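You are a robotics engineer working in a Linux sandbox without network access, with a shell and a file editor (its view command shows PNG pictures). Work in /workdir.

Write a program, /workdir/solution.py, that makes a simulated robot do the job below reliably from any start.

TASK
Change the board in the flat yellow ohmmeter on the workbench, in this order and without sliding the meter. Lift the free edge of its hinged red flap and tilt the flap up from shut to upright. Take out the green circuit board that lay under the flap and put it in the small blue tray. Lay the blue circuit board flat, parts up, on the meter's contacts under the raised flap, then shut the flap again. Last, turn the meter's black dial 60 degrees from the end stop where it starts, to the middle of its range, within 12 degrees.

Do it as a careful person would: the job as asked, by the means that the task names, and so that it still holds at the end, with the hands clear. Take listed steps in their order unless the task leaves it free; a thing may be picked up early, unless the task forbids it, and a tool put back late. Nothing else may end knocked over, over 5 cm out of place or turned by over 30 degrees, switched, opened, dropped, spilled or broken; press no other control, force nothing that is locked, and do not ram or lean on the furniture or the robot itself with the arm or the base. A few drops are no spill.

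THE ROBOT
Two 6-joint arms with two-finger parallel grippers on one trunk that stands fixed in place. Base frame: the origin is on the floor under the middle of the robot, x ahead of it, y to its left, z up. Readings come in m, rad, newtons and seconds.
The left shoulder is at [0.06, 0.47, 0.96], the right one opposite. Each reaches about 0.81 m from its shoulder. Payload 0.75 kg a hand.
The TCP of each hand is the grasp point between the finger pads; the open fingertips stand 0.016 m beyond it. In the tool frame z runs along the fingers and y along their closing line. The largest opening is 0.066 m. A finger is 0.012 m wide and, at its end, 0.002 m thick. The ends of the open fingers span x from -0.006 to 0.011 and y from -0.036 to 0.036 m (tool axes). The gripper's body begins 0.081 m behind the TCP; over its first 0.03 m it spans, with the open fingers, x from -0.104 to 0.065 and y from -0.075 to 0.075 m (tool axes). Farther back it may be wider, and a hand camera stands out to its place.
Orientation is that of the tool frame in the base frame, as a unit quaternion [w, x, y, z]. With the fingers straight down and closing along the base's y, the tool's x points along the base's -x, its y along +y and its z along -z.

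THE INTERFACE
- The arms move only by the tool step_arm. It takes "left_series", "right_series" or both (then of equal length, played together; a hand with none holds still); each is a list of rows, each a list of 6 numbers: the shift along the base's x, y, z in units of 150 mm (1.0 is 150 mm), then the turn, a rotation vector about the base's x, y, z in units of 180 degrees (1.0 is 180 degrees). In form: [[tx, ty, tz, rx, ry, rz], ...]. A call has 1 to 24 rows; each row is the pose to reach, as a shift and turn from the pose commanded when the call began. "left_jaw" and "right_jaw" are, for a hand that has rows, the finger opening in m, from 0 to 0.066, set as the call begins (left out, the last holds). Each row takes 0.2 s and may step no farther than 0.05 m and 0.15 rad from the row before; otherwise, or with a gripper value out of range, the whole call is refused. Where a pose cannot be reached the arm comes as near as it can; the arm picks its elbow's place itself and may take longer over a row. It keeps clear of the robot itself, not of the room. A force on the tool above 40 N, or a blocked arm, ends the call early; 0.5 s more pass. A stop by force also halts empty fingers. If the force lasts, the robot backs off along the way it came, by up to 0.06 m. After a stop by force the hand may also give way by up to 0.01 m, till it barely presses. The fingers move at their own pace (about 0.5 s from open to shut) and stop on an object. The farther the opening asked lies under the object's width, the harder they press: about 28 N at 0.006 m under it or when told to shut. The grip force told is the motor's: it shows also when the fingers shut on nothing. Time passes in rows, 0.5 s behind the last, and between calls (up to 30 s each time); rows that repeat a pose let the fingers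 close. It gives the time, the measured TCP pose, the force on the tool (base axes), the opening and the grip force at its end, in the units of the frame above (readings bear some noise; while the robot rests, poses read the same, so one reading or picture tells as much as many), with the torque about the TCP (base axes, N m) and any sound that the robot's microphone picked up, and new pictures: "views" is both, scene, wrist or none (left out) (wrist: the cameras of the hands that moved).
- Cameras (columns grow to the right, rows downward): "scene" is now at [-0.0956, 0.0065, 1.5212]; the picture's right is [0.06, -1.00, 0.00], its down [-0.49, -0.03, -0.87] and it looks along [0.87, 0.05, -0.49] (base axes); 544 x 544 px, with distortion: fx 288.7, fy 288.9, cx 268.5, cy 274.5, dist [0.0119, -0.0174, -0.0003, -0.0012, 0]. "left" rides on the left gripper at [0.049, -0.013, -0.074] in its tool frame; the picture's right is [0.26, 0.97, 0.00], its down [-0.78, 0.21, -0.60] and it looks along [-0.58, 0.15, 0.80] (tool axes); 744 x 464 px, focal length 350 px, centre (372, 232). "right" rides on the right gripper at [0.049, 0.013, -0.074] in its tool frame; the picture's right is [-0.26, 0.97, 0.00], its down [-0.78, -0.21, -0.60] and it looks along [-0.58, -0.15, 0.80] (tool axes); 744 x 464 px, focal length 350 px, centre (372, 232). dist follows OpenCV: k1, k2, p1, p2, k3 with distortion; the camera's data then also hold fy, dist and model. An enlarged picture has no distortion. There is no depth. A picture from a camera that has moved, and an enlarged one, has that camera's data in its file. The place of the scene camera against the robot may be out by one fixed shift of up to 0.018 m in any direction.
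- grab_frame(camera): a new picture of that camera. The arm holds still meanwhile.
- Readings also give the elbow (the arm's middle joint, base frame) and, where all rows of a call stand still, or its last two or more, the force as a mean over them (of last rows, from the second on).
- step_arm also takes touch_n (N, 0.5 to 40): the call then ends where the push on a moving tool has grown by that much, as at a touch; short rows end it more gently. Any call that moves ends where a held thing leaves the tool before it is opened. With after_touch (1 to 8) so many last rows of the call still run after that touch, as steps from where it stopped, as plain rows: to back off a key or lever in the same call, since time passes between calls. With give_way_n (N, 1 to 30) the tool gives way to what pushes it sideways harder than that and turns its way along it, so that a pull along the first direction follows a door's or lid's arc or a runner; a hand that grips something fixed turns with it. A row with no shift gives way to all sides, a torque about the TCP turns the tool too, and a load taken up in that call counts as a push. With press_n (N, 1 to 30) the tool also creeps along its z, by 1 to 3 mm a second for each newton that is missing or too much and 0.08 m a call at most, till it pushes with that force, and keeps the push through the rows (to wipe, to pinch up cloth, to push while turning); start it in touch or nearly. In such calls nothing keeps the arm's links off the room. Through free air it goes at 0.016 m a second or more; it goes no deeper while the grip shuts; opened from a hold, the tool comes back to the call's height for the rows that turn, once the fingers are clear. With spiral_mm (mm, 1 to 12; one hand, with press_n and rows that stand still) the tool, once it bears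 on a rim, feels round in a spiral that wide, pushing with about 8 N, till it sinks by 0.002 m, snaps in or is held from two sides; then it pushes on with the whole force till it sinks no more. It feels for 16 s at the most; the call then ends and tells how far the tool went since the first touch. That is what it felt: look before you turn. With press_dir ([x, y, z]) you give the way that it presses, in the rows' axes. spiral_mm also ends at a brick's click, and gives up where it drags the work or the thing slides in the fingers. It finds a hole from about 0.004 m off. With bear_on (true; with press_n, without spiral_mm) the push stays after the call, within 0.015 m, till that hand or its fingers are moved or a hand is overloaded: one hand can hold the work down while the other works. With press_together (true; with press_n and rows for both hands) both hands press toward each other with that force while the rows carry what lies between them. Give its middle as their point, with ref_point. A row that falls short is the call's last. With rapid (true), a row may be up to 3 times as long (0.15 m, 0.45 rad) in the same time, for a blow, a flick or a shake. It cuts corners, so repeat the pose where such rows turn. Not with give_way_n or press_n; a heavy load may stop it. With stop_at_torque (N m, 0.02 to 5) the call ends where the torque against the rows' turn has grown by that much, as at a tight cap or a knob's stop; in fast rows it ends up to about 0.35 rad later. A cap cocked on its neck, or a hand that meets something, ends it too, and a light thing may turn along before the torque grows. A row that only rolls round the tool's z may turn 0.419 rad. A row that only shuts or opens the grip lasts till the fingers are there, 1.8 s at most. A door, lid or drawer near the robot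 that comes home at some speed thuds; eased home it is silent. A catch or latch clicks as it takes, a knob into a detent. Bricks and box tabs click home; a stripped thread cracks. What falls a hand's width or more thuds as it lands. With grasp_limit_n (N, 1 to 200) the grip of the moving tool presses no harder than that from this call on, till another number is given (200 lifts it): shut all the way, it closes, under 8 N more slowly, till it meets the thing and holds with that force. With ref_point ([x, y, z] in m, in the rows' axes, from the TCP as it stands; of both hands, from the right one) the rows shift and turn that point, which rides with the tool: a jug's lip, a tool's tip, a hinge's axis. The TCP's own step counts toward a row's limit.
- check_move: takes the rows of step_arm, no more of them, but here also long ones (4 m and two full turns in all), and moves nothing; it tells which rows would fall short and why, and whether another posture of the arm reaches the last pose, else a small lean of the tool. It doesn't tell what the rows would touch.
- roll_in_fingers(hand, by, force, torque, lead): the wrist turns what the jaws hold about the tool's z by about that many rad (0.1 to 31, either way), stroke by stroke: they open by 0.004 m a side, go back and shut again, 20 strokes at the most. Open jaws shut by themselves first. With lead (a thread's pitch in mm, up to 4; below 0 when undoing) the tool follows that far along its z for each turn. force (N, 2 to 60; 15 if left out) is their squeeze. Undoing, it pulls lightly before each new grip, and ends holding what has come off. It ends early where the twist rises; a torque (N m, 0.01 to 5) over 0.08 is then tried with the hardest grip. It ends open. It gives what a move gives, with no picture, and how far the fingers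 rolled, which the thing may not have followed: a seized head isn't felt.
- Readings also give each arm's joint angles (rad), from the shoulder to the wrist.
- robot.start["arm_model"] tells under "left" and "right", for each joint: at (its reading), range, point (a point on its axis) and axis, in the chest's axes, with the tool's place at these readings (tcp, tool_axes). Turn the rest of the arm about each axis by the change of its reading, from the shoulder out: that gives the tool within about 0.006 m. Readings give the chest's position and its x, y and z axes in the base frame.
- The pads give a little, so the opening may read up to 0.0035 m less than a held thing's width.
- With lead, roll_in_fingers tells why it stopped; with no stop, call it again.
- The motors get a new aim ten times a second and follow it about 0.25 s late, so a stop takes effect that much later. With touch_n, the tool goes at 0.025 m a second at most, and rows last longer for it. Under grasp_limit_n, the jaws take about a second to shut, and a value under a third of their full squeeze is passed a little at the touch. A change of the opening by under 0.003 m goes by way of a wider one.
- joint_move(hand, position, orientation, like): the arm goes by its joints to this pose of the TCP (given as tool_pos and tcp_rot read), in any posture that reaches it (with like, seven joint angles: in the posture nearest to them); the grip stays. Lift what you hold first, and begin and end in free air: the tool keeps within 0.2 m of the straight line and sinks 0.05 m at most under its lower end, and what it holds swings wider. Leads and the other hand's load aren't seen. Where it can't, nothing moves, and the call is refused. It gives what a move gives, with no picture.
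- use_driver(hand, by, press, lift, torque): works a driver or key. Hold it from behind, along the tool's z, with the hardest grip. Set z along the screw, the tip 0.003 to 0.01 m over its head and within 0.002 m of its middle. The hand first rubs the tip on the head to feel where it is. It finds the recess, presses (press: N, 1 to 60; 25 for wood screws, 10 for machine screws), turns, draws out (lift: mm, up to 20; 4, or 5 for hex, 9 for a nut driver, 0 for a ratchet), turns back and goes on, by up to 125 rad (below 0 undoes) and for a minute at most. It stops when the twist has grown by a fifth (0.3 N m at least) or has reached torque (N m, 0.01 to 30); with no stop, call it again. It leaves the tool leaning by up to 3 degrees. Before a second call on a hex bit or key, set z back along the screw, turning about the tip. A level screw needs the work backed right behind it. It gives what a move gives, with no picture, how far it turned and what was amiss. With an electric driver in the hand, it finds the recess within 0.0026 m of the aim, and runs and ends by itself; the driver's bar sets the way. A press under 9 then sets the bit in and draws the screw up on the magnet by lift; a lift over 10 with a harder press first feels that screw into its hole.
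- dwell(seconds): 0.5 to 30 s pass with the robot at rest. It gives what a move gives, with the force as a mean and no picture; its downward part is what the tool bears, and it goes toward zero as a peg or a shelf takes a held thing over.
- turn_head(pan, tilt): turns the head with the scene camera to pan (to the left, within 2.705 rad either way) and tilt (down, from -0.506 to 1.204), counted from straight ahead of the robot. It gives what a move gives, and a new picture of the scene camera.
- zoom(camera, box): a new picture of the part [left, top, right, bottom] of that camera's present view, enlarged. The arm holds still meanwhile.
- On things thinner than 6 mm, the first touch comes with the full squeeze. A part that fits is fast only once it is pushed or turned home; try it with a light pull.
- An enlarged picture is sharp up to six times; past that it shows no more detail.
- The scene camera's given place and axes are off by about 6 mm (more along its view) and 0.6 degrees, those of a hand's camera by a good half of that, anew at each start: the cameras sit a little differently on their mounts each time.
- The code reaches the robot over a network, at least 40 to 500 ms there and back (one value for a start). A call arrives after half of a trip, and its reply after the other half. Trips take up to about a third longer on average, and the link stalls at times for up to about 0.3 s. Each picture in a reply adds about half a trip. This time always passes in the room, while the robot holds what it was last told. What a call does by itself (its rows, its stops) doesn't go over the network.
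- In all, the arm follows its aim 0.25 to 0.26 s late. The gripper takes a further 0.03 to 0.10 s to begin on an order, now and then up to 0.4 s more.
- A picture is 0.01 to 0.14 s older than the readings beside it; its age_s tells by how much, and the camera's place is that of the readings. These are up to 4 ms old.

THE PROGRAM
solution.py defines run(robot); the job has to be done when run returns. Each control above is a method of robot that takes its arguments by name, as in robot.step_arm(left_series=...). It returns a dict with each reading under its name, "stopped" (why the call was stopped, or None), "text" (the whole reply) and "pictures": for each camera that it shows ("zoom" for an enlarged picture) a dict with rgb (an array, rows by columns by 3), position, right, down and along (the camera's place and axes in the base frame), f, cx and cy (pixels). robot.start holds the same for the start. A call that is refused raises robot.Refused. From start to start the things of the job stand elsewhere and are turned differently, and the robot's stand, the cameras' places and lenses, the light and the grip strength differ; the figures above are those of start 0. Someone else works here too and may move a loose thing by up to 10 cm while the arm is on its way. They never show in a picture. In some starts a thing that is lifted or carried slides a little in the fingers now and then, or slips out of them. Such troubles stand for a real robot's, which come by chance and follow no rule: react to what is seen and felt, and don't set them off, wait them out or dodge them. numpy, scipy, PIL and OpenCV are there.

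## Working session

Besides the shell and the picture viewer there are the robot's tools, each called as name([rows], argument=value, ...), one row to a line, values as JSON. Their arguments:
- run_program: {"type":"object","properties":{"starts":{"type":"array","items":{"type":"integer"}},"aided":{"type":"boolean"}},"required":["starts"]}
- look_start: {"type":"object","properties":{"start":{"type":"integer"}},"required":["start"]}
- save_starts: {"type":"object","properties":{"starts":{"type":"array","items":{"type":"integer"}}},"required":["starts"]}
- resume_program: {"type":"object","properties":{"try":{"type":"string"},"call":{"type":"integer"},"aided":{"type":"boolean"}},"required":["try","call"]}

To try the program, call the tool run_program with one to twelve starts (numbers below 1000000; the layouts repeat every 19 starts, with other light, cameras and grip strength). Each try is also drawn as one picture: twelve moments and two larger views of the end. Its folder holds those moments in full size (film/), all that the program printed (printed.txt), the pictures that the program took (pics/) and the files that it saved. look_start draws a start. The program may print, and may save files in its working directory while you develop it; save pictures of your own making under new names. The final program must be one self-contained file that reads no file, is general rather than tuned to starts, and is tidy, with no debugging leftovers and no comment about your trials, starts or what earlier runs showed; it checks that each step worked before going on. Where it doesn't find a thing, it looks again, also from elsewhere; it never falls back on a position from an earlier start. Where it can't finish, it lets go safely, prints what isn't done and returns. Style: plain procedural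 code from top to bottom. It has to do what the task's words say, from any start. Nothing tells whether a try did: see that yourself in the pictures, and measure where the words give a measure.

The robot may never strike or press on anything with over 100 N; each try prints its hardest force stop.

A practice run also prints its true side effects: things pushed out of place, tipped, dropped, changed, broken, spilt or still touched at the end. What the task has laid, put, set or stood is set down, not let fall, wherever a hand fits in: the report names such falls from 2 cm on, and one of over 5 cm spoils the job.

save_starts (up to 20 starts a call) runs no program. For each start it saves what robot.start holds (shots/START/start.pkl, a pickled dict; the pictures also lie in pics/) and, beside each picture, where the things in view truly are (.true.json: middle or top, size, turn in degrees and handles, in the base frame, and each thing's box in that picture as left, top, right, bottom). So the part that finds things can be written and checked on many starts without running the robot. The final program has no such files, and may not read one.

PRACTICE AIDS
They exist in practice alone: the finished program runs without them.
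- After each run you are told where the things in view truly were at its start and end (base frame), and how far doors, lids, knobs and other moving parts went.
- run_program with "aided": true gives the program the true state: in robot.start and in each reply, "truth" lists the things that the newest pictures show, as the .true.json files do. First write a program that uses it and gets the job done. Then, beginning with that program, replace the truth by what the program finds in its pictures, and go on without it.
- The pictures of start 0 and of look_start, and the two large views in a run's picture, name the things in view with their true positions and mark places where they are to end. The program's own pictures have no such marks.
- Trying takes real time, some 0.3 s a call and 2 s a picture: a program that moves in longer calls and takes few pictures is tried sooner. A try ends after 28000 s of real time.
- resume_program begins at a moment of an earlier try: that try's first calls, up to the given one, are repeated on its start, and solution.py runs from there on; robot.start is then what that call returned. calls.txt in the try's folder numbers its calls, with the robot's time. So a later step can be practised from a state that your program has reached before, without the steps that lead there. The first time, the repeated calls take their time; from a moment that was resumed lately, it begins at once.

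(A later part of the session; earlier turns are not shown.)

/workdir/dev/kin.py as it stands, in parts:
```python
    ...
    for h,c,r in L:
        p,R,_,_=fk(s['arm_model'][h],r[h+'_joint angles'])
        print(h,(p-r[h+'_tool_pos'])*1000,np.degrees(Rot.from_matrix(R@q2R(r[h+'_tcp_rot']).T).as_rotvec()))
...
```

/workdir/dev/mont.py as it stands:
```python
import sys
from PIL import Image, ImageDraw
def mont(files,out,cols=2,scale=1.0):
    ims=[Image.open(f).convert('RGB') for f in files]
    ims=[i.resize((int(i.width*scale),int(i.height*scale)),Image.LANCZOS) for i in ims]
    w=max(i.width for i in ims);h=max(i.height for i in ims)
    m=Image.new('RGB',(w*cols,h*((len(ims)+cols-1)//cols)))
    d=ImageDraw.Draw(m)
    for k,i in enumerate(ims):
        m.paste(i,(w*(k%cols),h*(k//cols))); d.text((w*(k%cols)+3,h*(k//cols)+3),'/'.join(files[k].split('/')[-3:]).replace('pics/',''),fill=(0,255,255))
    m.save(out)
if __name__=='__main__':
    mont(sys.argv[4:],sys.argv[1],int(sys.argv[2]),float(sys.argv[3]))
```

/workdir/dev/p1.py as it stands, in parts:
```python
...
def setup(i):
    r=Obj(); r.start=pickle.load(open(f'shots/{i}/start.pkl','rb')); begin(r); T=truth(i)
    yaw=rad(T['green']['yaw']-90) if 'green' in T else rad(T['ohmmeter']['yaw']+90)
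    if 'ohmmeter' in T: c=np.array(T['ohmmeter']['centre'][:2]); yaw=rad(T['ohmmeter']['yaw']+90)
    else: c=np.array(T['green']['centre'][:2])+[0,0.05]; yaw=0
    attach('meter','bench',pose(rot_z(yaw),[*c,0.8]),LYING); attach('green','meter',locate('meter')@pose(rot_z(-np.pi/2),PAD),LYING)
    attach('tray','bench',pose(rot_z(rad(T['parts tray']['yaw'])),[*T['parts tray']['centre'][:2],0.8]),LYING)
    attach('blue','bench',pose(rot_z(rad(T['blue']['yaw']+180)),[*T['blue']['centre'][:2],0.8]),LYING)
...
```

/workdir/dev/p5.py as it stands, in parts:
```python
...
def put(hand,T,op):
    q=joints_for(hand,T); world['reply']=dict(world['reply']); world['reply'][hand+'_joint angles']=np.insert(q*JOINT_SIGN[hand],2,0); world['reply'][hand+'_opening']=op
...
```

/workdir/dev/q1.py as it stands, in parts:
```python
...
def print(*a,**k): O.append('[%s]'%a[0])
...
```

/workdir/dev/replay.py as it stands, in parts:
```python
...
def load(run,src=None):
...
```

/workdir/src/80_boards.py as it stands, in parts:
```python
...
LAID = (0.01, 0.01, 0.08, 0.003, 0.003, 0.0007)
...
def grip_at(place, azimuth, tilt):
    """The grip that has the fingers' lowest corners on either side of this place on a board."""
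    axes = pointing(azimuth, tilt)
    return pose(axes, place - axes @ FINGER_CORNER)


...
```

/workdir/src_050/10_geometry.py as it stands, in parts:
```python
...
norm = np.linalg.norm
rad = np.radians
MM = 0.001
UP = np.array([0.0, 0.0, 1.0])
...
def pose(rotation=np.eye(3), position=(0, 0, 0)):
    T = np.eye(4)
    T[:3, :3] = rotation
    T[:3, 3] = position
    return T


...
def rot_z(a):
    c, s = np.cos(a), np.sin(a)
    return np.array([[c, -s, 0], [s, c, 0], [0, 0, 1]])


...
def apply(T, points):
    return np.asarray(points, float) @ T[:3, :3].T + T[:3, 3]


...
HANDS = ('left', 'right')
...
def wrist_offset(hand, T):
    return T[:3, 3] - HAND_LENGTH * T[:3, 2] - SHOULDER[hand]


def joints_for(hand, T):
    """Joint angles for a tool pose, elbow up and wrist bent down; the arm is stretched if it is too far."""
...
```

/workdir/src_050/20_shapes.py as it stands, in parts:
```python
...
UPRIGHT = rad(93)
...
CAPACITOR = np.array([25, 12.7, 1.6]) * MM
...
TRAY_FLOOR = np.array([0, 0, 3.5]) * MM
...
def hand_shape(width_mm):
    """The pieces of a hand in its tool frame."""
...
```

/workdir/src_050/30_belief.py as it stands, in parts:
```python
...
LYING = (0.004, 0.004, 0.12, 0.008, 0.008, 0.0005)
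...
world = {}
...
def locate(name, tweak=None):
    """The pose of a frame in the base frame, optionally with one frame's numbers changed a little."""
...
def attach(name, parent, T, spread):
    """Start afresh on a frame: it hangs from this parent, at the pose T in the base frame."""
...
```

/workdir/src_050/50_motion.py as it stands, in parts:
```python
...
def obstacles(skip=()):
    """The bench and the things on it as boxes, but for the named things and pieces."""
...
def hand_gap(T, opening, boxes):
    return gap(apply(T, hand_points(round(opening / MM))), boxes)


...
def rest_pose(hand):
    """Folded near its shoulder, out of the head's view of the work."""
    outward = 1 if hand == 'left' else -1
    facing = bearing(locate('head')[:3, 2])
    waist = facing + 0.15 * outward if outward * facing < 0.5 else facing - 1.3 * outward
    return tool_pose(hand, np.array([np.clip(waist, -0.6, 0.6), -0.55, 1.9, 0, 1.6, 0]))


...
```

```bash
cd /workdir && for r in runs/052_start*; do echo "$(basename $r | cut -c10-) tray: $(grep 'sight tray' $r/log.txt | awk '{printf "%s%s ", substr($4,1,1), $7}') | picks/holds: $(grep -E '^\[[0-9]+\] state' $r/log.txt | awk '{printf "%s@%s ", substr($3,1,1), substr($4,1,2)}') | $(grep -c TEXT $r/log.txt) $(grep -h TEXT $r/log.txt | cut -d' ' -f3- | cut -c1-60 | sort | uniq -c | tr '\n' ';')"; done
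```

```text
413 tray: s0.27 s0.53 s0.84 l0.83 l0.84 s0.84  | picks/holds: g@me g@ri g@le b@be b@ri  | 0 
414 tray: s0.15 s0.55 s0.93 l0.89 l0.93 s0.92  | picks/holds: g@me g@ri g@le b@be b@ri  | 0 
415 tray: s0.60 s0.92 l0.91 l0.82 s0.92  | picks/holds: g@me g@ri g@le b@be b@ri  | 0 
416 tray: s0.34 s0.01 s0.62 s0.85 l0.88 l0.83 s0.85  | picks/holds: g@me g@ri g@le b@be b@ri  | 0 
417 tray: s0.42 s0.00 s0.04 s0.59 s0.95 l0.88 l0.83 s0.94  | picks/holds: g@me g@ri g@le b@be b@ri  | 0 
418 tray: s0.54 s0.94 l0.00 s0.00 s0.00 s0.81 l0.00 s0.00 l0.70 s0.95  | picks/holds: g@me g@be g@le g@le g@le b@be b@ri  | 0 
419 tray: s0.28 s0.00 s0.62 s0.76 l0.00 s0.63 l0.94 s0.75  | picks/holds: g@me g@le b@be b@le  | 0 
420 tray: s0.23 s0.06 s0.60 s0.95 l0.84 l0.85 s0.95  | picks/holds: g@me g@ri g@le b@be b@ri  | 0 
421 tray: s0.31 s0.62 s0.95 l0.90 l0.94 s0.95  | picks/holds: g@me g@ri g@le b@be b@ri b@me b@ri  | 0 
422 tray: s0.10 s0.00 s0.52 s0.78 l0.00 s0.72 l0.73 s0.82  | picks/holds: g@me g@le b@be b@ri  | 0 
423 tray: s0.33 s0.07 s0.59 s0.87 l0.91 l0.83 s0.86  | picks/holds: g@me g@ri g@le b@be b@ri  | 0 
424 tray: s0.31 s0.61 s0.95 l0.88 l0.94 s0.95  | picks/holds: g@me g@ri g@le b@be b@ri  | 0 
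```

```bash
cd /workdir && sed -n 1,30p dev/t346.py | cut -c1-200; cat runs/046_start346/printed.txt; ls runs/046_start346/pics | grep zoom.png | tail -5
```

```text
NOMAIN3=1; exec(open('/workdir/dev/p8.py').read())
setup(4); attach('green','tray',locate('tray')@pose(position=TRAY_FLOOR),LAID)
attach('blue','bench',pose(rot_z(rad(-100)),(0.758,-0.132,0.8)),LYING)
for h in HANDS: put(h,rest_pose(h),0.066)
world['flap']=UPRIGHT
name='blue'; hand='right'
board, boxes = locate(name), obstacles(skip=(name, 'bench', 'pad'))
resting=resting_places(name); parking=parking_places(name)
body = np.vstack([piece['points'] for piece in hand_shape(0)[4:]])
for hi,(place,azimuths) in enumerate(HANDLES):
  for az in azimuths:
    for tilt in rad(np.arange(45,74,4)):
        grip=grip_at(place,az,tilt); T=board@grip
        c=strain(hand,T,backed_off(T,0.05),shifted(T,0.03*UP)); r=norm(wrist_offset(hand,T))
        if r>0.606: continue
        if hi==0 and round(np.degrees(az))%10: continue
        print('h%d az %.0f tilt %.0f r %.0f strain %.1f gap %.0f body %.0f'%(hi,np.degrees(bearing(T[:3,2])),np.degrees(tilt),1000*norm(wrist_offset(hand,T)),c,1000*hand_gap(T,loose_opening(grip),boxe
o=[]; print(full('blue',o),*o)
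Trouble: the blue board is out of reach.
Trouble: the blue board is out of reach.
Trouble: the blue board is out of reach.
Not done: lay the blue board on the contacts, shut the flap, turn the dial, confirm the result.
069_zoom.png
072_zoom.png
073_zoom.png
074_zoom.png
075_zoom.png
```

```bash
cd /workdir && python3 dev/t346.py | cut -c1-150 | tail -22; grep -E "blue@" runs/047_start346/log.txt | tail -2 | cut -c1-200; python3 dev/mont.py /tmp/m.png 2 0.8 runs/046_start346/pics/075_zoom.png runs/046_start346/pics/009_zoom.png
```

```text
[214] meter@bench [605  16 798] y0 t0 tray@bench [677 225 799] y-17 t0 green@bench [674 228 802] y-106 t1 blue@bench [ 708 -149  799] y-97 t0
[226] meter@bench [605  16 798] y0 t0 tray@bench [677 225 799] y-17 t0 green@bench [674 228 802] y-106 t1 blue@bench [ 708 -149  798] y-97 t0Traceback (most recent call last):
  File "/workdir/dev/t346.py", line 17, in <module>
    print('h%d az %.0f tilt %.0f r %.0f strain %.1f gap %.0f body %.0f'%(hi,np.degrees(bearing(T[:3,2])),np.degrees(tilt),1000*norm(wrist_offset(hand,T)),c,1000*hand_gap(T,loose_opening(grip),boxes),1000*(apply(T,body)[:,2].min()-0.8)),np.round(joints_for(hand,T),2).tolist(),np.round(joints_for(hand,backed_off(T,0.05))[4],2),"lay %.1f park %.1f"%(plan_laying(name,hand,grip,resting)[0],plan_laying(name,hand,grip,parking)[0]))
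                                                                                                                                                                                                                                                                                                                                                             ~~~~~~~~~~~^^^^^^^^^^^^^^^^^^^^^^^^
  File "/workdir/src/80_boards.py", line 81, in plan_laying
    wrists = np.array([board for _, board in places]) @ backed_off(grip, HAND_LENGTH)[:, 3]
             ~~~~~~~~^^^^^^^^^^^^^^^^^^^^^^^^^^^^^^^^
ValueError: setting an array element with a sequence. The requested array has an inhomogeneous shape after 2 dimensions. The detected shape was (1, 2) + inhomogeneous part.
```

View /tmp/m.png

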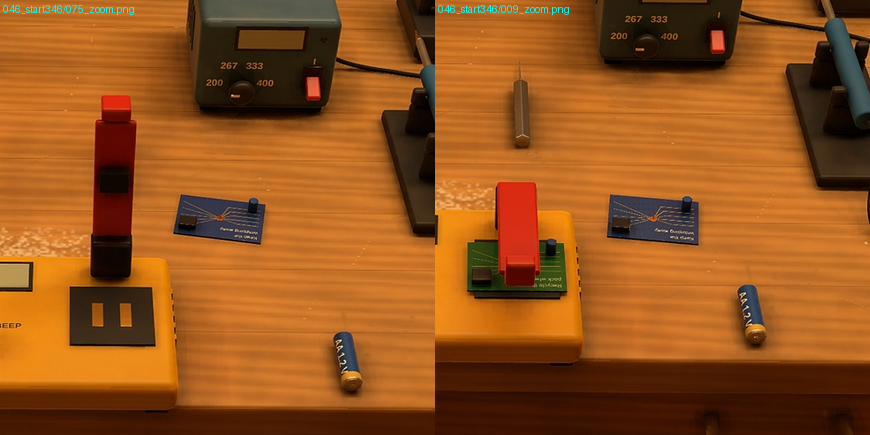

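```bash
cd /workdir && cat > dev/t346b.py <<'E'
NOMAIN3=1; exec(open('/workdir/dev/p8.py').read())
setup(4); attach('green','tray',locate('tray')@pose(position=TRAY_FLOOR),LAID)
attach('blue','bench',pose(rot_z(rad(-100)),(0.758,-0.132,0.8)),LYING)
for h in HANDS: put(h,rest_pose(h),0.066)
world['flap']=UPRIGHT
name='blue'; hand='right'
board, boxes = locate(name), obstacles(skip=(name, 'bench', 'pad'))
body = np.vstack([piece['points'] for piece in hand_shape(0)[4:]])
for h in (2,5,7):
  for tilt in rad(np.arange(49,64,2)):
    best=min((norm(wrist_offset(hand,board@grip_at(CAPACITOR+h*MM*UP,az,tilt))),az) for az in rad(np.arange(0,360,2.5)))
    T=board@grip_at(CAPACITOR+h*MM*UP,best[1],tilt)
    print('h%d tilt %.0f r %.1f body %.1f gap %.0f'%(h,np.degrees(tilt),best[0]*1e3,1000*(apply(T,body)[:,2].min()-0.8),1000*hand_gap(T,0.022,boxes)),np.round(joints_for(hand,T),2).tolist())
st=pickle.load(open('/workdir/shots/4/start.pkl','rb'))
print([ (j['range']) for j in (st['arm_model']['right']['joints'] if 'joints' in st['arm_model']['right'] else [])], list(st['arm_model']['right'])[:10])
E
python3 dev/t346b.py
```

```text
h2 tilt 49 r 614.5 body 17.3 gap 47 [0.41, 1.35, 0.27, 0.03, 0.66, -0.04]
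h2 tilt 51 r 609.6 body 13.7 gap 46 [0.41, 1.36, 0.27, 0.04, 0.62, -0.05]
h2 tilt 53 r 604.9 body 10.2 gap 46 [0.41, 1.35, 0.31, 0.04, 0.56, -0.05]
h2 tilt 55 r 600.4 body 6.6 gap 46 [0.41, 1.29, 0.46, 0.05, 0.43, -0.06]
h2 tilt 57 r 596.3 body 3.0 gap 45 [0.41, 1.25, 0.55, 0.07, 0.34, -0.08]
h2 tilt 59 r 592.4 body -0.6 gap 45 [0.41, 1.23, 0.62, 0.09, 0.26, -0.1]
h2 tilt 61 r 588.8 body -4.2 gap 45 [0.41, 1.22, 0.67, 0.13, 0.19, -0.14]
h2 tilt 63 r 585.6 body -7.8 gap 45 [0.41, 1.21, 0.71, 0.2, 0.12, -0.21]
h5 tilt 49 r 614.5 body 20.3 gap 48 [0.41, 1.35, 0.27, 0.03, 0.67, -0.04]
h5 tilt 51 r 609.5 body 16.7 gap 47 [0.41, 1.35, 0.27, 0.04, 0.62, -0.05]
h5 tilt 53 r 604.8 body 13.2 gap 47 [0.41, 1.34, 0.32, 0.04, 0.56, -0.05]
h5 tilt 55 r 600.3 body 9.6 gap 46 [0.41, 1.28, 0.47, 0.05, 0.44, -0.06]
h5 tilt 57 r 596.1 body 6.0 gap 46 [0.41, 1.25, 0.56, 0.07, 0.35, -0.08]
h5 tilt 59 r 592.2 body 2.4 gap 46 [0.41, 1.22, 0.62, 0.09, 0.27, -0.1]
h5 tilt 61 r 588.6 body -1.2 gap 46 [0.41, 1.21, 0.67, 0.13, 0.2, -0.14]
h5 tilt 63 r 585.3 body -4.8 gap 45 [0.41, 1.2, 0.72, 0.2, 0.13, -0.21]
h7 tilt 49 r 614.5 body 22.3 gap 49 [0.41, 1.34, 0.27, 0.03, 0.67, -0.04]
h7 tilt 51 r 609.5 body 18.7 gap 48 [0.41, 1.35, 0.27, 0.04, 0.63, -0.05]
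h7 tilt 53 r 604.7 body 15.2 gap 47 [0.41, 1.34, 0.32, 0.04, 0.56, -0.05]
h7 tilt 55 r 600.2 body 11.6 gap 47 [0.41, 1.27, 0.47, 0.05, 0.44, -0.06]
h7 tilt 57 r 596.0 body 8.0 gap 47 [0.41, 1.24, 0.56, 0.07, 0.35, -0.08]
h7 tilt 59 r 592.1 body 4.4 gap 46 [0.41, 1.22, 0.62, 0.09, 0.27, -0.1]
h7 tilt 61 r 588.5 body 0.8 gap 46 [0.41, 1.2, 0.68, 0.12, 0.2, -0.14]
h7 tilt 63 r 585.2 body -2.8 gap 46 [0.41, 1.19, 0.72, 0.19, 0.13, -0.21]
[] ['at', 'range', 'point', 'axis', 'slides', 'tcp', 'tool_axes']
```

```bash
cd /workdir && python3 dev/final.py && cp solution.py dev/final_053.py && rm -rf src_053 && cp -r src src_053 && diff dev/final_050.py solution.py; grep -n -E "open\(|pickle|trace\('|imwrite|truth" solution.py; python3 -m pyflakes solution.py 2>/dev/null | head -3
```

```text
unused top-level: [] dups: []
glide undefined {'opening', 'stride'}
1832 lines; longest 120 ; odd blanks 0
376a377
> TRAY_COLOURS = ('dark', 'shade')
587c588,589
<     return (trust * found * (np.abs(miss) < 1.3)).sum() / (trust.sum() + 5), step, information
---
>     close = np.abs(miss) < np.where(np.isin(colours, TRAY_COLOURS), 2.2, 1.3)
>     return (trust * found * close).sum() / (trust.sum() + 5), step, information
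647c649,652
<     """Try a thing at each of these poses. If it fits near one, it is known to be there from then on."""
---
>     """Try a thing at each of these poses. If it fits near one, it is known to be there from then on.
> 
>     The tray is nearly square, so its best fit is also tried a quarter turn round.
>     """
657a663,668
>     if name == 'tray':
>         crosswise = guess @ pose(rot_z(step[2] + np.pi / 2), (step[3], step[4], 0))
>         attach(name, parent, crosswise, spread)
>         crosswise_share, (_, _, crosswise_step, _) = match(name, view)
>         if crosswise_share > share:
>             share, step, guess = crosswise_share, crosswise_step, crosswise
1625c1636
<     if not look(hand, support) and support not in world['sought']:
---
>     if not look(hand, support) and support not in world['sought'] - world['lost']:
1759,1760d1769
<     world['lost'] |= {'tray', 'blue'}
<     attempt(find_lost)
1762a1772,1773
>     world['lost'] |= {'tray', 'blue'}
>     attempt(find_lost)
1776a1788,1789
>     for hand in HANDS:
>         attempt(withdraw, hand)
```

run_program(starts=[425,426,427,428,429,430,431,432,433,434,435,436])

```text
start 425: the program ran to its end; ended at 223 s after 110 calls; force stops 0; side effects: none; picture: runs/053_start425/film.png
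truly, at the start (base frame, m): ohmmeter clamp middle [0.6, -0.045, 0.871], turned to -0.0 degrees (shut 0.0, open 100.0); circuit board middle [0.608, -0.045, 0.84], turned 90.0 degrees; parts tray middle [0.588, 0.208, 0.812], turned 90.0 degrees; circuit board middle [0.579, -0.165, 0.806], turned 3.0 degrees; ohmmeter range dial middle [0.586, 0.05, 0.846], turned to -0.0 degrees (shut 0.0, open 120.0); ohmmeter middle [0.608, 0.005, 0.833], turned -90.0 degrees; battery middle [0.59, -0.215, 0.807], turned 180.0 degrees
truly, at the end (base frame, m): ohmmeter clamp middle [0.6, -0.045, 0.871], turned to -0.0 degrees (shut 0.0, open 100.0); circuit board middle [0.592, 0.207, 0.81], turned 180.0 degrees; parts tray middle [0.588, 0.205, 0.812], turned 90.0 degrees; circuit board middle [0.606, -0.045, 0.84], turned 90.0 degrees; ohmmeter contacts top [0.608, -0.045, 0.834], turned -90.0 degrees; ohmmeter range dial middle [0.586, 0.05, 0.846], turned to 60.3 degrees (shut 0.0, open 120.0)
truly, parts that move: ohmmeter clamp turns from 0 (shut) to 100 (open) degrees: -0 at the start, -0 to 94 on the way, -0 at the end; ohmmeter range dial turns from 0 (shut) to 120 (open) degrees: -0 at the start, -0 to 60.3 on the way, 60.3 at the end; pillar drill chuck guard turns from 0 (shut) to 120 (open) degrees: 0 at the start, 0 to 0 on the way, 0 at the end; pillar drill chuck turns from 0 (shut) to 360 (open) degrees: 0 at the start, 0 to 0 on the way, 0 at the end; pillar drill quill slides from 0 (shut) to 60 (open) mm: -0 at the start, -0 to -0 on the way, -0 at the end; pillar drill feed lever turns from 0 (shut) to 90 (open) degrees: -0 at the start, -0 to -0 on the way, -0 at the end; disc sander switch turns from 0 (shut) to 50 (open) degrees: -0 at the start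, -0 to -0 on the way, -0 at the end; workshop bench second drawer slides from 0 (shut) to 330 (open) mm: 0 at the start, 0 to 0 on the way, 0 at the end
The board is changed and the dial is set.

start 426: the program ran to its end; ended at 280 s after 132 calls; force stops 0; side effects: none; picture: runs/053_start426/film.png
truly, at the start (base frame, m): ohmmeter clamp middle [0.637, -0.16, 0.871], turned to -0.0 degrees (shut 0.0, open 100.0); circuit board middle [0.645, -0.16, 0.84], turned 90.0 degrees; parts tray middle [0.614, 0.212, 0.812], turned 24.0 degrees; circuit board middle [0.592, -0.279, 0.806], turned 173.0 degrees; ohmmeter range dial middle [0.623, -0.065, 0.846], turned to -0.0 degrees (shut 0.0, open 120.0); battery middle [0.628, -0.33, 0.807], turned 180.0 degrees; ohmmeter middle [0.645, -0.11, 0.833], turned -90.0 degrees
truly, at the end (base frame, m): ohmmeter clamp middle [0.637, -0.159, 0.871], turned to -0.0 degrees (shut 0.0, open 100.0); circuit board middle [0.614, 0.208, 0.81], turned 114.0 degrees; parts tray middle [0.614, 0.213, 0.812], turned 24.0 degrees; circuit board middle [0.644, -0.16, 0.84], turned 89.0 degrees; ohmmeter range dial middle [0.624, -0.064, 0.846], turned to 60.5 degrees (shut 0.0, open 120.0)
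truly, parts that move: ohmmeter clamp turns from 0 (shut) to 100 (open) degrees: -0 at the start, -0 to 92.9 on the way, -0 at the end; ohmmeter range dial turns from 0 (shut) to 120 (open) degrees: -0 at the start, -0 to 60.5 on the way, 60.5 at the end; pillar drill chuck guard turns from 0 (shut) to 120 (open) degrees: 0 at the start, 0 to 0 on the way, 0 at the end; pillar drill chuck turns from 0 (shut) to 360 (open) degrees: 0 at the start, 0 to 0 on the way, 0 at the end; pillar drill quill slides from 0 (shut) to 60 (open) mm: -0 at the start, -0 to -0 on the way, -0 at the end; pillar drill feed lever turns from 0 (shut) to 90 (open) degrees: -0 at the start, -0 to -0 on the way, -0 at the end; soldering station temperature dial turns from 0 (shut) to 180 (open) degrees: 0 at the start, 0 to 0 on the way, 0 at the end; workshop bench third drawer slides from 0 (shut) to 330 (open) mm: 0 at the start, 0 to 0 on the way, 0 at the end
The board is changed and the dial is set.

start 427: the program ran to its end; ended at 299 s after 128 calls; force stops 0; side effects: none; picture: runs/053_start427/film.png
truly, at the start (base frame, m): ohmmeter clamp middle [0.6, -0.142, 0.871], turned to -0.0 degrees (shut 0.0, open 100.0); circuit board middle [0.608, -0.142, 0.84], turned 90.0 degrees; parts tray middle [0.6, 0.095, 0.812], turned -171.0 degrees; circuit board middle [0.61, -0.243, 0.806], turned 118.0 degrees; ohmmeter range dial middle [0.586, -0.047, 0.846], turned to -0.0 degrees (shut 0.0, open 120.0); ohmmeter middle [0.608, -0.092, 0.833], turned -90.0 degrees
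truly, at the end (base frame, m): ohmmeter clamp middle [0.6, -0.14, 0.871], turned to -0.0 degrees (shut 0.0, open 100.0); circuit board middle [0.599, 0.092, 0.81], turned 97.0 degrees; parts tray middle [0.6, 0.095, 0.812], turned -171.0 degrees; circuit board middle [0.606, -0.14, 0.84], turned 89.0 degrees; ohmmeter range dial middle [0.587, -0.045, 0.846], turned to 59.7 degrees (shut 0.0, open 120.0); hand brush middle [0.615, -0.63, 0.839], turned 93.0 degrees
truly, parts that move: ohmmeter clamp turns from 0 (shut) to 100 (open) degrees: -0 at the start, -0 to 92.9 on the way, -0 at the end; ohmmeter range dial turns from 0 (shut) to 120 (open) degrees: -0 at the start, -0 to 59.7 on the way, 59.7 at the end; pillar drill chuck guard turns from 0 (shut) to 120 (open) degrees: 0 at the start, 0 to 0 on the way, 0 at the end; pillar drill switch turns from 0 (shut) to 50 (open) degrees: -0 at the start, -0 to -0 on the way, -0 at the end; pillar drill chuck turns from 0 (shut) to 360 (open) degrees: 0 at the start, 0 to 0 on the way, 0 at the end; pillar drill quill slides from 0 (shut) to 60 (open) mm: -0 at the start, -0 to -0 on the way, -0 at the end; pillar drill feed lever turns from 0 (shut) to 90 (open) degrees: -0 at the start, -0 to -0 on the way, -0 at the end; workshop bench third drawer slides from 0 (shut) to 330 (open) mm: 0 at the start, 0 to 0 on the way, 0 at the end
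The board is changed and the dial is set.

start 428: the program ran to its end; ended at 280 s after 127 calls; force stops 0; side effects: none; picture: runs/053_start428/film.png
truly, at the start (base frame, m): ohmmeter clamp middle [0.6, -0.105, 0.871], turned to -0.0 degrees (shut 0.0, open 100.0); circuit board middle [0.608, -0.105, 0.84], turned 90.0 degrees; parts tray middle [0.641, 0.141, 0.812], turned -93.0 degrees; circuit board middle [0.664, -0.273, 0.806], turned 104.0 degrees; ohmmeter range dial middle [0.586, -0.01, 0.846], turned to -0.0 degrees (shut 0.0, open 120.0); battery middle [0.59, -0.275, 0.807], turned -180.0 degrees; ohmmeter middle [0.608, -0.055, 0.833], turned -90.0 degrees
truly, at the end (base frame, m): ohmmeter clamp middle [0.599, -0.102, 0.871], turned to -0.0 degrees (shut 0.0, open 100.0); circuit board middle [0.645, 0.139, 0.81], turned 178.0 degrees; parts tray middle [0.642, 0.136, 0.812], turned -93.0 degrees; circuit board middle [0.607, -0.103, 0.84], turned 89.0 degrees; ohmmeter contacts top [0.608, -0.102, 0.834], turned -91.0 degrees; ohmmeter range dial middle [0.586, -0.007, 0.846], turned to 60.1 degrees (shut 0.0, open 120.0)
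truly, parts that move: ohmmeter clamp turns from 0 (shut) to 100 (open) degrees: -0 at the start, -0 to 93.3 on the way, -0 at the end; ohmmeter range dial turns from 0 (shut) to 120 (open) degrees: -0 at the start, -0 to 60.1 on the way, 60.1 at the end; pillar drill chuck guard turns from 0 (shut) to 120 (open) degrees: 0 at the start, 0 to 0 on the way, 0 at the end; pillar drill switch turns from 0 (shut) to 50 (open) degrees: -0 at the start, -0 to -0 on the way, -0 at the end; pillar drill chuck turns from 0 (shut) to 360 (open) degrees: 0 at the start, 0 to 0 on the way, 0 at the end; pillar drill quill slides from 0 (shut) to 60 (open) mm: -0 at the start, -0 to -0 on the way, -0 at the end; pillar drill feed lever turns from 0 (shut) to 90 (open) degrees: -0 at the start, -0 to -0 on the way, -0 at the end; workshop bench third drawer slides from 0 (shut) to 330 (open) mm: 0 at the start, 0 to 0 on the way, 0 at the end
The board is changed and the dial is set.

start 429: the program ran to its end; ended at 226 s after 108 calls; force stops 0; side effects: none; picture: runs/053_start429/film.png
truly, at the start (base frame, m): ohmmeter clamp middle [0.6, -0.105, 0.871], turned to -0.0 degrees (shut 0.0, open 100.0); circuit board middle [0.608, -0.105, 0.84], turned 90.0 degrees; parts tray middle [0.604, 0.2, 0.812], turned 59.0 degrees; circuit board middle [0.675, -0.249, 0.806], turned 108.0 degrees; ohmmeter range dial middle [0.586, -0.01, 0.846], turned to -0.0 degrees (shut 0.0, open 120.0); battery middle [0.59, -0.275, 0.807], turned -180.0 degrees; ohmmeter middle [0.608, -0.055, 0.833], turned -90.0 degrees
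truly, at the end (base frame, m): ohmmeter clamp middle [0.6, -0.105, 0.871], turned to -0.0 degrees (shut 0.0, open 100.0); circuit board middle [0.603, 0.201, 0.81], turned 142.0 degrees; parts tray middle [0.604, 0.2, 0.812], turned 59.0 degrees; circuit board middle [0.608, -0.105, 0.84], turned 90.0 degrees; ohmmeter contacts top [0.608, -0.105, 0.834], turned -90.0 degrees; ohmmeter range dial middle [0.587, -0.01, 0.846], turned to 60.2 degrees (shut 0.0, open 120.0); hand brush middle [0.615, -0.68, 0.839], turned 93.0 degrees
truly, parts that move: ohmmeter clamp turns from 0 (shut) to 100 (open) degrees: -0 at the start, -0 to 92.7 on the way, -0 at the end; ohmmeter range dial turns from 0 (shut) to 120 (open) degrees: -0 at the start, -0 to 60.2 on the way, 60.2 at the end; pillar drill chuck guard turns from 0 (shut) to 120 (open) degrees: 0 at the start, 0 to 0 on the way, 0 at the end; pillar drill switch turns from 0 (shut) to 50 (open) degrees: -0 at the start, -0 to -0 on the way, -0 at the end; pillar drill chuck turns from 0 (shut) to 360 (open) degrees: 0 at the start, 0 to 0 on the way, 0 at the end; pillar drill quill slides from 0 (shut) to 60 (open) mm: -0 at the start, -0 to -0 on the way, -0 at the end; pillar drill feed lever turns from 0 (shut) to 90 (open) degrees: -0 at the start, -0 to -0 on the way, -0 at the end; soldering station temperature dial turns from 0 (shut) to 180 (open) degrees: 0 at the start, 0 to 0 on the way, 0 at the end
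The board is changed and the dial is set.

start 430: the program ran to its end; ended at 263 s after 130 calls; force stops 0; side effects: none; picture: runs/053_start430/film.png
truly, at the start (base frame, m): ohmmeter clamp middle [0.627, -0.16, 0.871], turned to -0.0 degrees (shut 0.0, open 100.0); circuit board middle [0.635, -0.16, 0.84], turned 90.0 degrees; parts tray middle [0.612, 0.22, 0.812], turned -177.0 degrees; circuit board middle [0.696, -0.276, 0.806], turned 103.0 degrees; ohmmeter range dial middle [0.613, -0.065, 0.846], turned to -0.0 degrees (shut 0.0, open 120.0); hand brush middle [0.615, -0.68, 0.839], turned 93.0 degrees
truly, at the end (base frame, m): ohmmeter clamp middle [0.627, -0.158, 0.871], turned to -0.0 degrees (shut 0.0, open 100.0); circuit board middle [0.613, 0.214, 0.81], turned 90.0 degrees; parts tray middle [0.612, 0.22, 0.812], turned -177.0 degrees; circuit board middle [0.633, -0.159, 0.84], turned 90.0 degrees; ohmmeter contacts top [0.635, -0.158, 0.834], turned -90.0 degrees; ohmmeter range dial middle [0.613, -0.063, 0.846], turned to 59.8 degrees (shut 0.0, open 120.0); hand brush middle [0.615, -0.68, 0.839], turned 93.0 degrees
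truly, parts that move: ohmmeter clamp turns from 0 (shut) to 100 (open) degrees: -0 at the start, -0 to 92.9 on the way, -0 at the end; ohmmeter range dial turns from 0 (shut) to 120 (open) degrees: -0 at the start, -0 to 59.8 on the way, 59.8 at the end; pillar drill chuck guard turns from 0 (shut) to 120 (open) degrees: 0 at the start, 0 to 0 on the way, 0 at the end; pillar drill chuck turns from 0 (shut) to 360 (open) degrees: 0 at the start, 0 to 0 on the way, 0 at the end; pillar drill quill slides from 0 (shut) to 60 (open) mm: -0 at the start, -0 to -0 on the way, -0 at the end; pillar drill feed lever turns from 0 (shut) to 90 (open) degrees: -0 at the start, -0 to -0 on the way, -0 at the end; soldering station temperature dial turns from 0 (shut) to 180 (open) degrees: 0 at the start, 0 to 0 on the way, 0 at the end; workshop bench third drawer slides from 0 (shut) to 330 (open) mm: 0 at the start, 0 to 0 on the way, 0 at the end
The board is changed and the dial is set.

start 431: the program ran to its end; ended at 289 s after 134 calls; force stops 0; side effects: none; picture: runs/053_start431/film.png
truly, at the start (base frame, m): ohmmeter clamp middle [0.631, -0.16, 0.871], turned to -0.0 degrees (shut 0.0, open 100.0); circuit board middle [0.639, -0.16, 0.84], turned 90.0 degrees; parts tray middle [0.615, 0.114, 0.812], turned 173.0 degrees; circuit board middle [0.635, -0.271, 0.806], turned 1.0 degrees; ohmmeter range dial middle [0.617, -0.065, 0.846], turned to -0.0 degrees (shut 0.0, open 120.0); battery middle [0.621, -0.33, 0.807], turned -180.0 degrees
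truly, at the end (base frame, m): ohmmeter clamp middle [0.631, -0.159, 0.871], turned to -0.0 degrees (shut 0.0, open 100.0); circuit board middle [0.618, 0.113, 0.81], turned 174.0 degrees; parts tray middle [0.615, 0.114, 0.812], turned 173.0 degrees; circuit board middle [0.638, -0.159, 0.84], turned 91.0 degrees; ohmmeter range dial middle [0.619, -0.064, 0.846], turned to 59.6 degrees (shut 0.0, open 120.0); hand brush middle [0.615, -0.68, 0.839], turned 93.0 degrees
truly, parts that move: ohmmeter clamp turns from 0 (shut) to 100 (open) degrees: -0 at the start, -0 to 92.7 on the way, -0 at the end; ohmmeter range dial turns from 0 (shut) to 120 (open) degrees: -0 at the start, -0 to 59.6 on the way, 59.6 at the end; pillar drill chuck guard turns from 0 (shut) to 120 (open) degrees: 0 at the start, 0 to 0 on the way, 0 at the end; pillar drill chuck turns from 0 (shut) to 360 (open) degrees: 0 at the start, 0 to 0 on the way, 0 at the end; pillar drill quill slides from 0 (shut) to 60 (open) mm: -0 at the start, -0 to -0 on the way, -0 at the end; pillar drill feed lever turns from 0 (shut) to 90 (open) degrees: -0 at the start, -0 to -0 on the way, -0 at the end; soldering station temperature dial turns from 0 (shut) to 180 (open) degrees: 0 at the start, 0 to 0 on the way, 0 at the end; workshop bench third drawer slides from 0 (shut) to 330 (open) mm: 0 at the start, 0 to 0 on the way, 0 at the end
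The board is changed and the dial is set.

start 432: the program ran to its end; ended at 241 s after 117 calls; force stops 0; side effects: none; picture: runs/053_start432/film.png
truly, at the start (base frame, m): ohmmeter clamp middle [0.6, -0.129, 0.871], turned to -0.0 degrees (shut 0.0, open 100.0); circuit board middle [0.608, -0.129, 0.84], turned 90.0 degrees; parts tray middle [0.596, 0.098, 0.812], turned 93.0 degrees; circuit board middle [0.652, -0.236, 0.806], turned 0.0 degrees; ohmmeter range dial middle [0.586, -0.034, 0.846], turned to -0.0 degrees (shut 0.0, open 120.0); ohmmeter middle [0.608, -0.079, 0.833], turned -90.0 degrees; battery middle [0.59, -0.299, 0.807], turned 180.0 degrees
truly, at the end (base frame, m): ohmmeter clamp middle [0.6, -0.129, 0.871], turned to -0.0 degrees (shut 0.0, open 100.0); circuit board middle [0.603, 0.098, 0.81], turned -178.0 degrees; parts tray middle [0.596, 0.098, 0.812], turned 93.0 degrees; circuit board middle [0.609, -0.129, 0.84], turned 91.0 degrees; ohmmeter contacts top [0.609, -0.129, 0.834], turned -90.0 degrees; ohmmeter range dial middle [0.586, -0.034, 0.846], turned to 59.5 degrees (shut 0.0, open 120.0)
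truly, parts that move: ohmmeter clamp turns from 0 (shut) to 100 (open) degrees: -0 at the start, -0 to 92.4 on the way, -0 at the end; ohmmeter range dial turns from 0 (shut) to 120 (open) degrees: -0 at the start, -0 to 59.5 on the way, 59.5 at the end; pillar drill chuck guard turns from 0 (shut) to 120 (open) degrees: 0 at the start, 0 to 0 on the way, 0 at the end; pillar drill chuck turns from 0 (shut) to 360 (open) degrees: 0 at the start, 0 to 0 on the way, 0 at the end; pillar drill quill slides from 0 (shut) to 60 (open) mm: -0 at the start, -0 to -0 on the way, -0 at the end; disc sander switch turns from 0 (shut) to 50 (open) degrees: -0 at the start, -0 to -0 on the way, -0 at the end; workshop bench second drawer slides from 0 (shut) to 330 (open) mm: 0 at the start, 0 to 0 on the way, 0 at the end; pillar drill feed lever turns from 0 (shut) to 90 (open) degrees: -0 at the start, -0 to -0 on the way, -0 at the end
The board is changed and the dial is set.

start 433: the program ran to its end; ended at 294 s after 131 calls; force stops 0; side effects: none; picture: runs/053_start433/film.png
truly, at the start (base frame, m): ohmmeter clamp middle [0.6, -0.185, 0.871], turned to -0.0 degrees (shut 0.0, open 100.0); circuit board middle [0.608, -0.185, 0.84], turned 90.0 degrees; parts tray middle [0.677, 0.149, 0.812], turned -174.0 degrees; circuit board middle [0.725, -0.268, 0.806], turned -86.0 degrees; ohmmeter contacts top [0.608, -0.185, 0.834], turned -90.0 degrees; ohmmeter range dial middle [0.586, -0.09, 0.846], turned to -0.0 degrees (shut 0.0, open 120.0); battery middle [0.59, -0.354, 0.807], turned 180.0 degrees; ohmmeter middle [0.608, -0.135, 0.833], turned -90.0 degrees
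truly, at the end (base frame, m): ohmmeter clamp middle [0.599, -0.184, 0.871], turned to -0.0 degrees (shut 0.0, open 100.0); circuit board middle [0.681, 0.149, 0.81], turned -173.0 degrees; parts tray middle [0.677, 0.149, 0.812], turned -174.0 degrees; circuit board middle [0.605, -0.184, 0.84], turned -90.0 degrees; ohmmeter range dial middle [0.585, -0.089, 0.846], turned to 60.6 degrees (shut 0.0, open 120.0)
truly, parts that move: ohmmeter clamp turns from 0 (shut) to 100 (open) degrees: -0 at the start, -0 to 93.5 on the way, -0 at the end; ohmmeter range dial turns from 0 (shut) to 120 (open) degrees: -0 at the start, -0 to 60.6 on the way, 60.6 at the end; pillar drill chuck guard turns from 0 (shut) to 120 (open) degrees: 0 at the start, 0 to 0 on the way, 0 at the end; pillar drill chuck turns from 0 (shut) to 360 (open) degrees: 0 at the start, 0 to 0 on the way, 0 at the end; pillar drill quill slides from 0 (shut) to 60 (open) mm: -0 at the start, -0 to -0 on the way, -0 at the end; pillar drill feed lever turns from 0 (shut) to 90 (open) degrees: -0 at the start, -0 to -0 on the way, -0 at the end; disc sander switch turns from 0 (shut) to 50 (open) degrees: -0 at the start, -0 to -0 on the way, -0 at the end; soldering station temperature dial turns from 0 (shut) to 180 (open) degrees: 0 at the start, 0 to 0 on the way, 0 at the end
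The board is changed and the dial is set.

start 434: the program ran to its end; ended at 313 s after 128 calls; force stops 0; side effects: none; picture: runs/053_start434/film.png
truly, at the start (base frame, m): ohmmeter clamp middle [0.6, -0.143, 0.871], turned to -0.0 degrees (shut 0.0, open 100.0); circuit board middle [0.608, -0.143, 0.84], turned 90.0 degrees; parts tray middle [0.615, 0.086, 0.812], turned 20.0 degrees; circuit board middle [0.68, -0.289, 0.806], turned 170.0 degrees; ohmmeter range dial middle [0.586, -0.048, 0.846], turned to -0.0 degrees (shut 0.0, open 120.0); ohmmeter middle [0.608, -0.093, 0.833], turned -90.0 degrees; battery middle [0.59, -0.313, 0.807], turned 180.0 degrees
truly, at the end (base frame, m): ohmmeter clamp middle [0.601, -0.143, 0.871], turned to -0.0 degrees (shut 0.0, open 100.0); circuit board middle [0.614, 0.078, 0.81], turned 111.0 degrees; parts tray middle [0.614, 0.086, 0.812], turned 21.0 degrees; circuit board middle [0.605, -0.145, 0.84], turned -93.0 degrees; ohmmeter range dial middle [0.587, -0.048, 0.846], turned to 60.0 degrees (shut 0.0, open 120.0)
truly, parts that move: ohmmeter clamp turns from 0 (shut) to 100 (open) degrees: -0 at the start, -0 to 93.4 on the way, -0 at the end; ohmmeter range dial turns from 0 (shut) to 120 (open) degrees: -0 at the start, -0 to 60 on the way, 60 at the end; pillar drill chuck guard turns from 0 (shut) to 120 (open) degrees: 0 at the start, 0 to 0 on the way, 0 at the end; pillar drill chuck turns from 0 (shut) to 360 (open) degrees: 0 at the start, 0 to 0 on the way, 0 at the end; pillar drill quill slides from 0 (shut) to 60 (open) mm: -0 at the start, -0 to -0 on the way, -0 at the end; disc sander switch turns from 0 (shut) to 50 (open) degrees: -0 at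 the start, -0 to -0 on the way, -0 at the end; workshop bench second drawer slides from 0 (shut) to 330 (open) mm: 0 at the start, 0 to 0 on the way, 0 at the end; pillar drill feed lever turns from 0 (shut) to 90 (open) degrees: -0 at the start, -0 to -0 on the way, -0 at the end
The board is changed and the dial is set.

start 435: the program ran to its end; ended at 295 s after 159 calls; force stops 0; side effects: none; picture: runs/053_start435/film.png
truly, at the start (base frame, m): ohmmeter clamp middle [0.6, -0.112, 0.871], turned to -0.0 degrees (shut 0.0, open 100.0); circuit board middle [0.608, -0.112, 0.84], turned 90.0 degrees; parts tray middle [0.659, 0.113, 0.812], turned -90.0 degrees; circuit board middle [0.691, -0.209, 0.806], turned 13.0 degrees; ohmmeter range dial middle [0.586, -0.017, 0.846], turned to -0.0 degrees (shut 0.0, open 120.0)
truly, at the end (base frame, m): ohmmeter clamp middle [0.6, -0.111, 0.871], turned to -0.0 degrees (shut 0.0, open 100.0); circuit board middle [0.71, 0.102, 0.81], turned 134.0 degrees; parts tray middle [0.711, 0.099, 0.812], turned -88.0 degrees; circuit board middle [0.607, -0.112, 0.84], turned 90.0 degrees; ohmmeter contacts top [0.608, -0.111, 0.834], turned -90.0 degrees; ohmmeter range dial middle [0.586, -0.016, 0.846], turned to 58.9 degrees (shut 0.0, open 120.0)
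truly, parts that move: ohmmeter clamp turns from 0 (shut) to 100 (open) degrees: -0 at the start, -0 to 92.5 on the way, -0 at the end; ohmmeter range dial turns from 0 (shut) to 120 (open) degrees: -0 at the start, -0 to 58.9 on the way, 58.9 at the end; pillar drill chuck guard turns from 0 (shut) to 120 (open) degrees: 0 at the start, 0 to 0 on the way, 0 at the end; pillar drill chuck turns from 0 (shut) to 360 (open) degrees: 0 at the start, 0 to 0 on the way, 0 at the end; pillar drill quill slides from 0 (shut) to 60 (open) mm: -0 at the start, -0 to -0 on the way, -0 at the end; disc sander switch turns from 0 (shut) to 50 (open) degrees: -0 at the start, -0 to -0 on the way, -0 at the end; workshop bench second drawer slides from 0 (shut) to 330 (open) mm: 0 at the start, 0 to 0 on the way, 0 at the end; pillar drill feed lever turns from 0 (shut) to 90 (open) degrees: -0 at the start, -0 to -0 on the way, -0 at the end
Trouble: the green board is out of reach.
The board is changed and the dial is set.

start 436: the program ran to its end; ended at 293 s after 143 calls; force stops 0; side effects: none; picture: runs/053_start436/film.png
truly, at the start (base frame, m): ohmmeter clamp middle [0.66, -0.16, 0.871], turned to -0.0 degrees (shut 0.0, open 100.0); circuit board middle [0.668, -0.16, 0.84], turned 90.0 degrees; parts tray middle [0.685, 0.185, 0.812], turned 25.0 degrees; circuit board middle [0.642, -0.261, 0.806], turned 103.0 degrees; ohmmeter range dial middle [0.646, -0.065, 0.846], turned to -0.0 degrees (shut 0.0, open 120.0); ohmmeter middle [0.668, -0.11, 0.833], turned -90.0 degrees
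truly, at the end (base frame, m): ohmmeter clamp middle [0.661, -0.161, 0.871], turned to -0.0 degrees (shut 0.0, open 100.0); circuit board middle [0.682, 0.177, 0.81], turned 115.0 degrees; parts tray middle [0.679, 0.183, 0.812], turned 25.0 degrees; circuit board middle [0.666, -0.161, 0.84], turned 93.0 degrees; ohmmeter range dial middle [0.648, -0.066, 0.846], turned to 59.9 degrees (shut 0.0, open 120.0); hand brush middle [0.615, -0.68, 0.839], turned 93.0 degrees
truly, parts that move: ohmmeter clamp turns from 0 (shut) to 100 (open) degrees: -0 at the start, -0 to 92.6 on the way, -0 at the end; ohmmeter range dial turns from 0 (shut) to 120 (open) degrees: -0 at the start, -0 to 59.9 on the way, 59.9 at the end; pillar drill chuck guard turns from 0 (shut) to 120 (open) degrees: 0 at the start, 0 to 0 on the way, 0 at the end; pillar drill chuck turns from 0 (shut) to 360 (open) degrees: 0 at the start, 0 to 0 on the way, 0 at the end; pillar drill quill slides from 0 (shut) to 60 (open) mm: -0 at the start, -0 to -0 on the way, -0 at the end; pillar drill feed lever turns from 0 (shut) to 90 (open) degrees: -0 at the start, -0 to -0 on the way, -0 at the end; soldering station temperature dial turns from 0 (shut) to 180 (open) degrees: 0 at the start, 0 to 0 on the way, 0 at the end; workshop bench third drawer slides from 0 (shut) to 330 (open) mm: 0 at the start, 0 to 0 on the way, 0 at the end
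The board is changed and the dial is set.
```

```bash
cd /workdir && P=runs/053_start435/pics; ls $P | grep png | sed 's/.png//;s/_//' | sed -E 's/zoom/z/;s/left/l/;s/right/r/;s/scene/s/' | tr '\n' ' '; python3 dev/mont.py /tmp/m.png 6 0.4 $(ls $P/*zoom.png | sed -n '4,27p')
```

```text
000l 000r 000s 001s 004s 005z 006s 008l 013r 015z 018s 019z 020z 021s 022z 023z 026r 028r 038z 042r 045r 050r 053r 056r 057l 059l 066l 070l 072l 075l 077l 080l 082l 083l 084z 086z 087s 088z 089z 090z 091l 093l 096l 098l 099l 105l 106z 107z 108z 109z 112s 113z 114z 115z 118l 120l 126z 127z 132z 133z 134z 136r 138r 143r 147r 148r 153r 154z 158r 160r 168z 170z 173l 175l 185z 186z 187z 188z 189z 190z 
```

View /tmp/m.png

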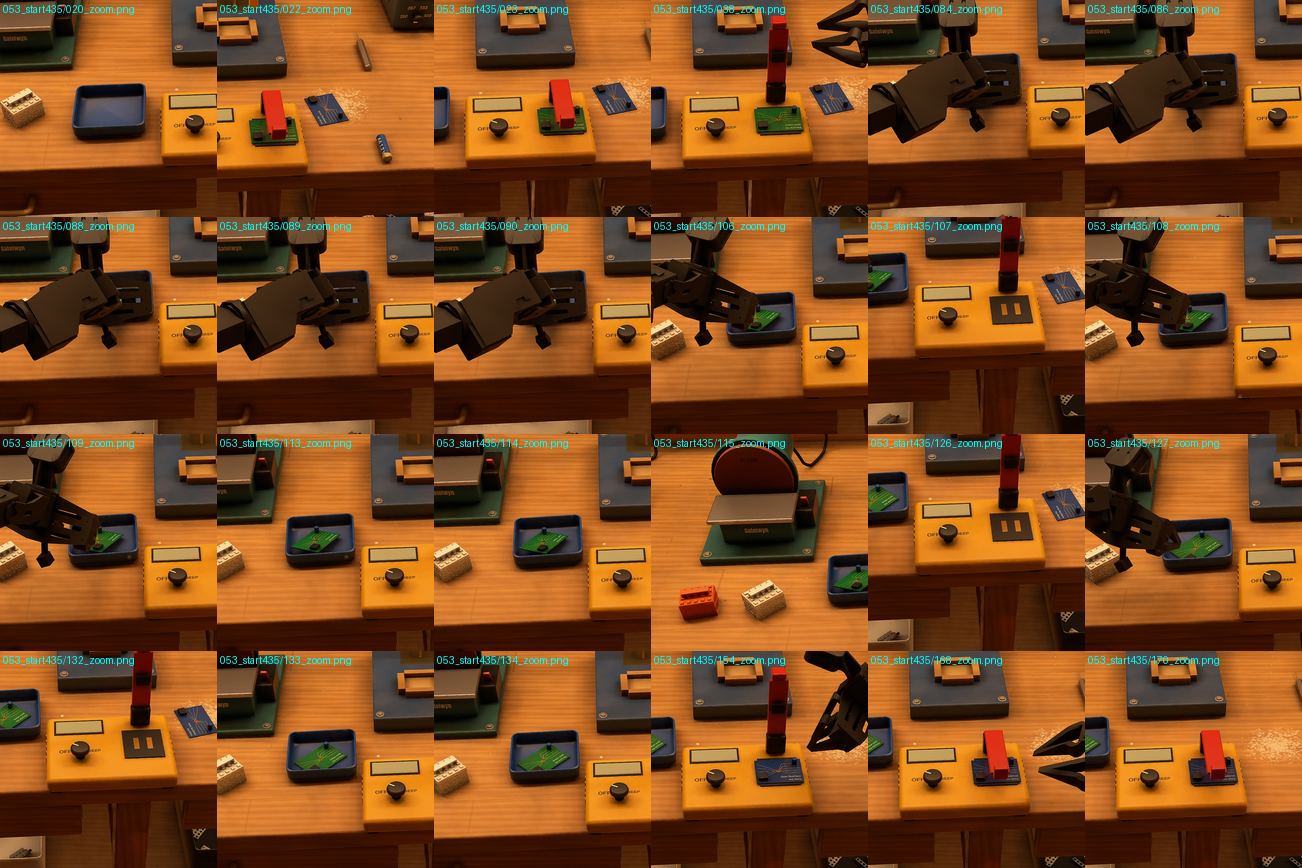

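```bash
cd /workdir && P=runs/053_start435/pics; python3 dev/mont.py /tmp/m.png 4 0.42 $P/070_left.png $P/072_left.png $P/075_left.png $P/077_left.png $P/080_left.png $P/083_left.png $P/099_left.png $P/105_left.png $P/118_left.png $P/120_left.png $P/114_zoom.png $P/189_zoom.png
```

```text
(no output)
```

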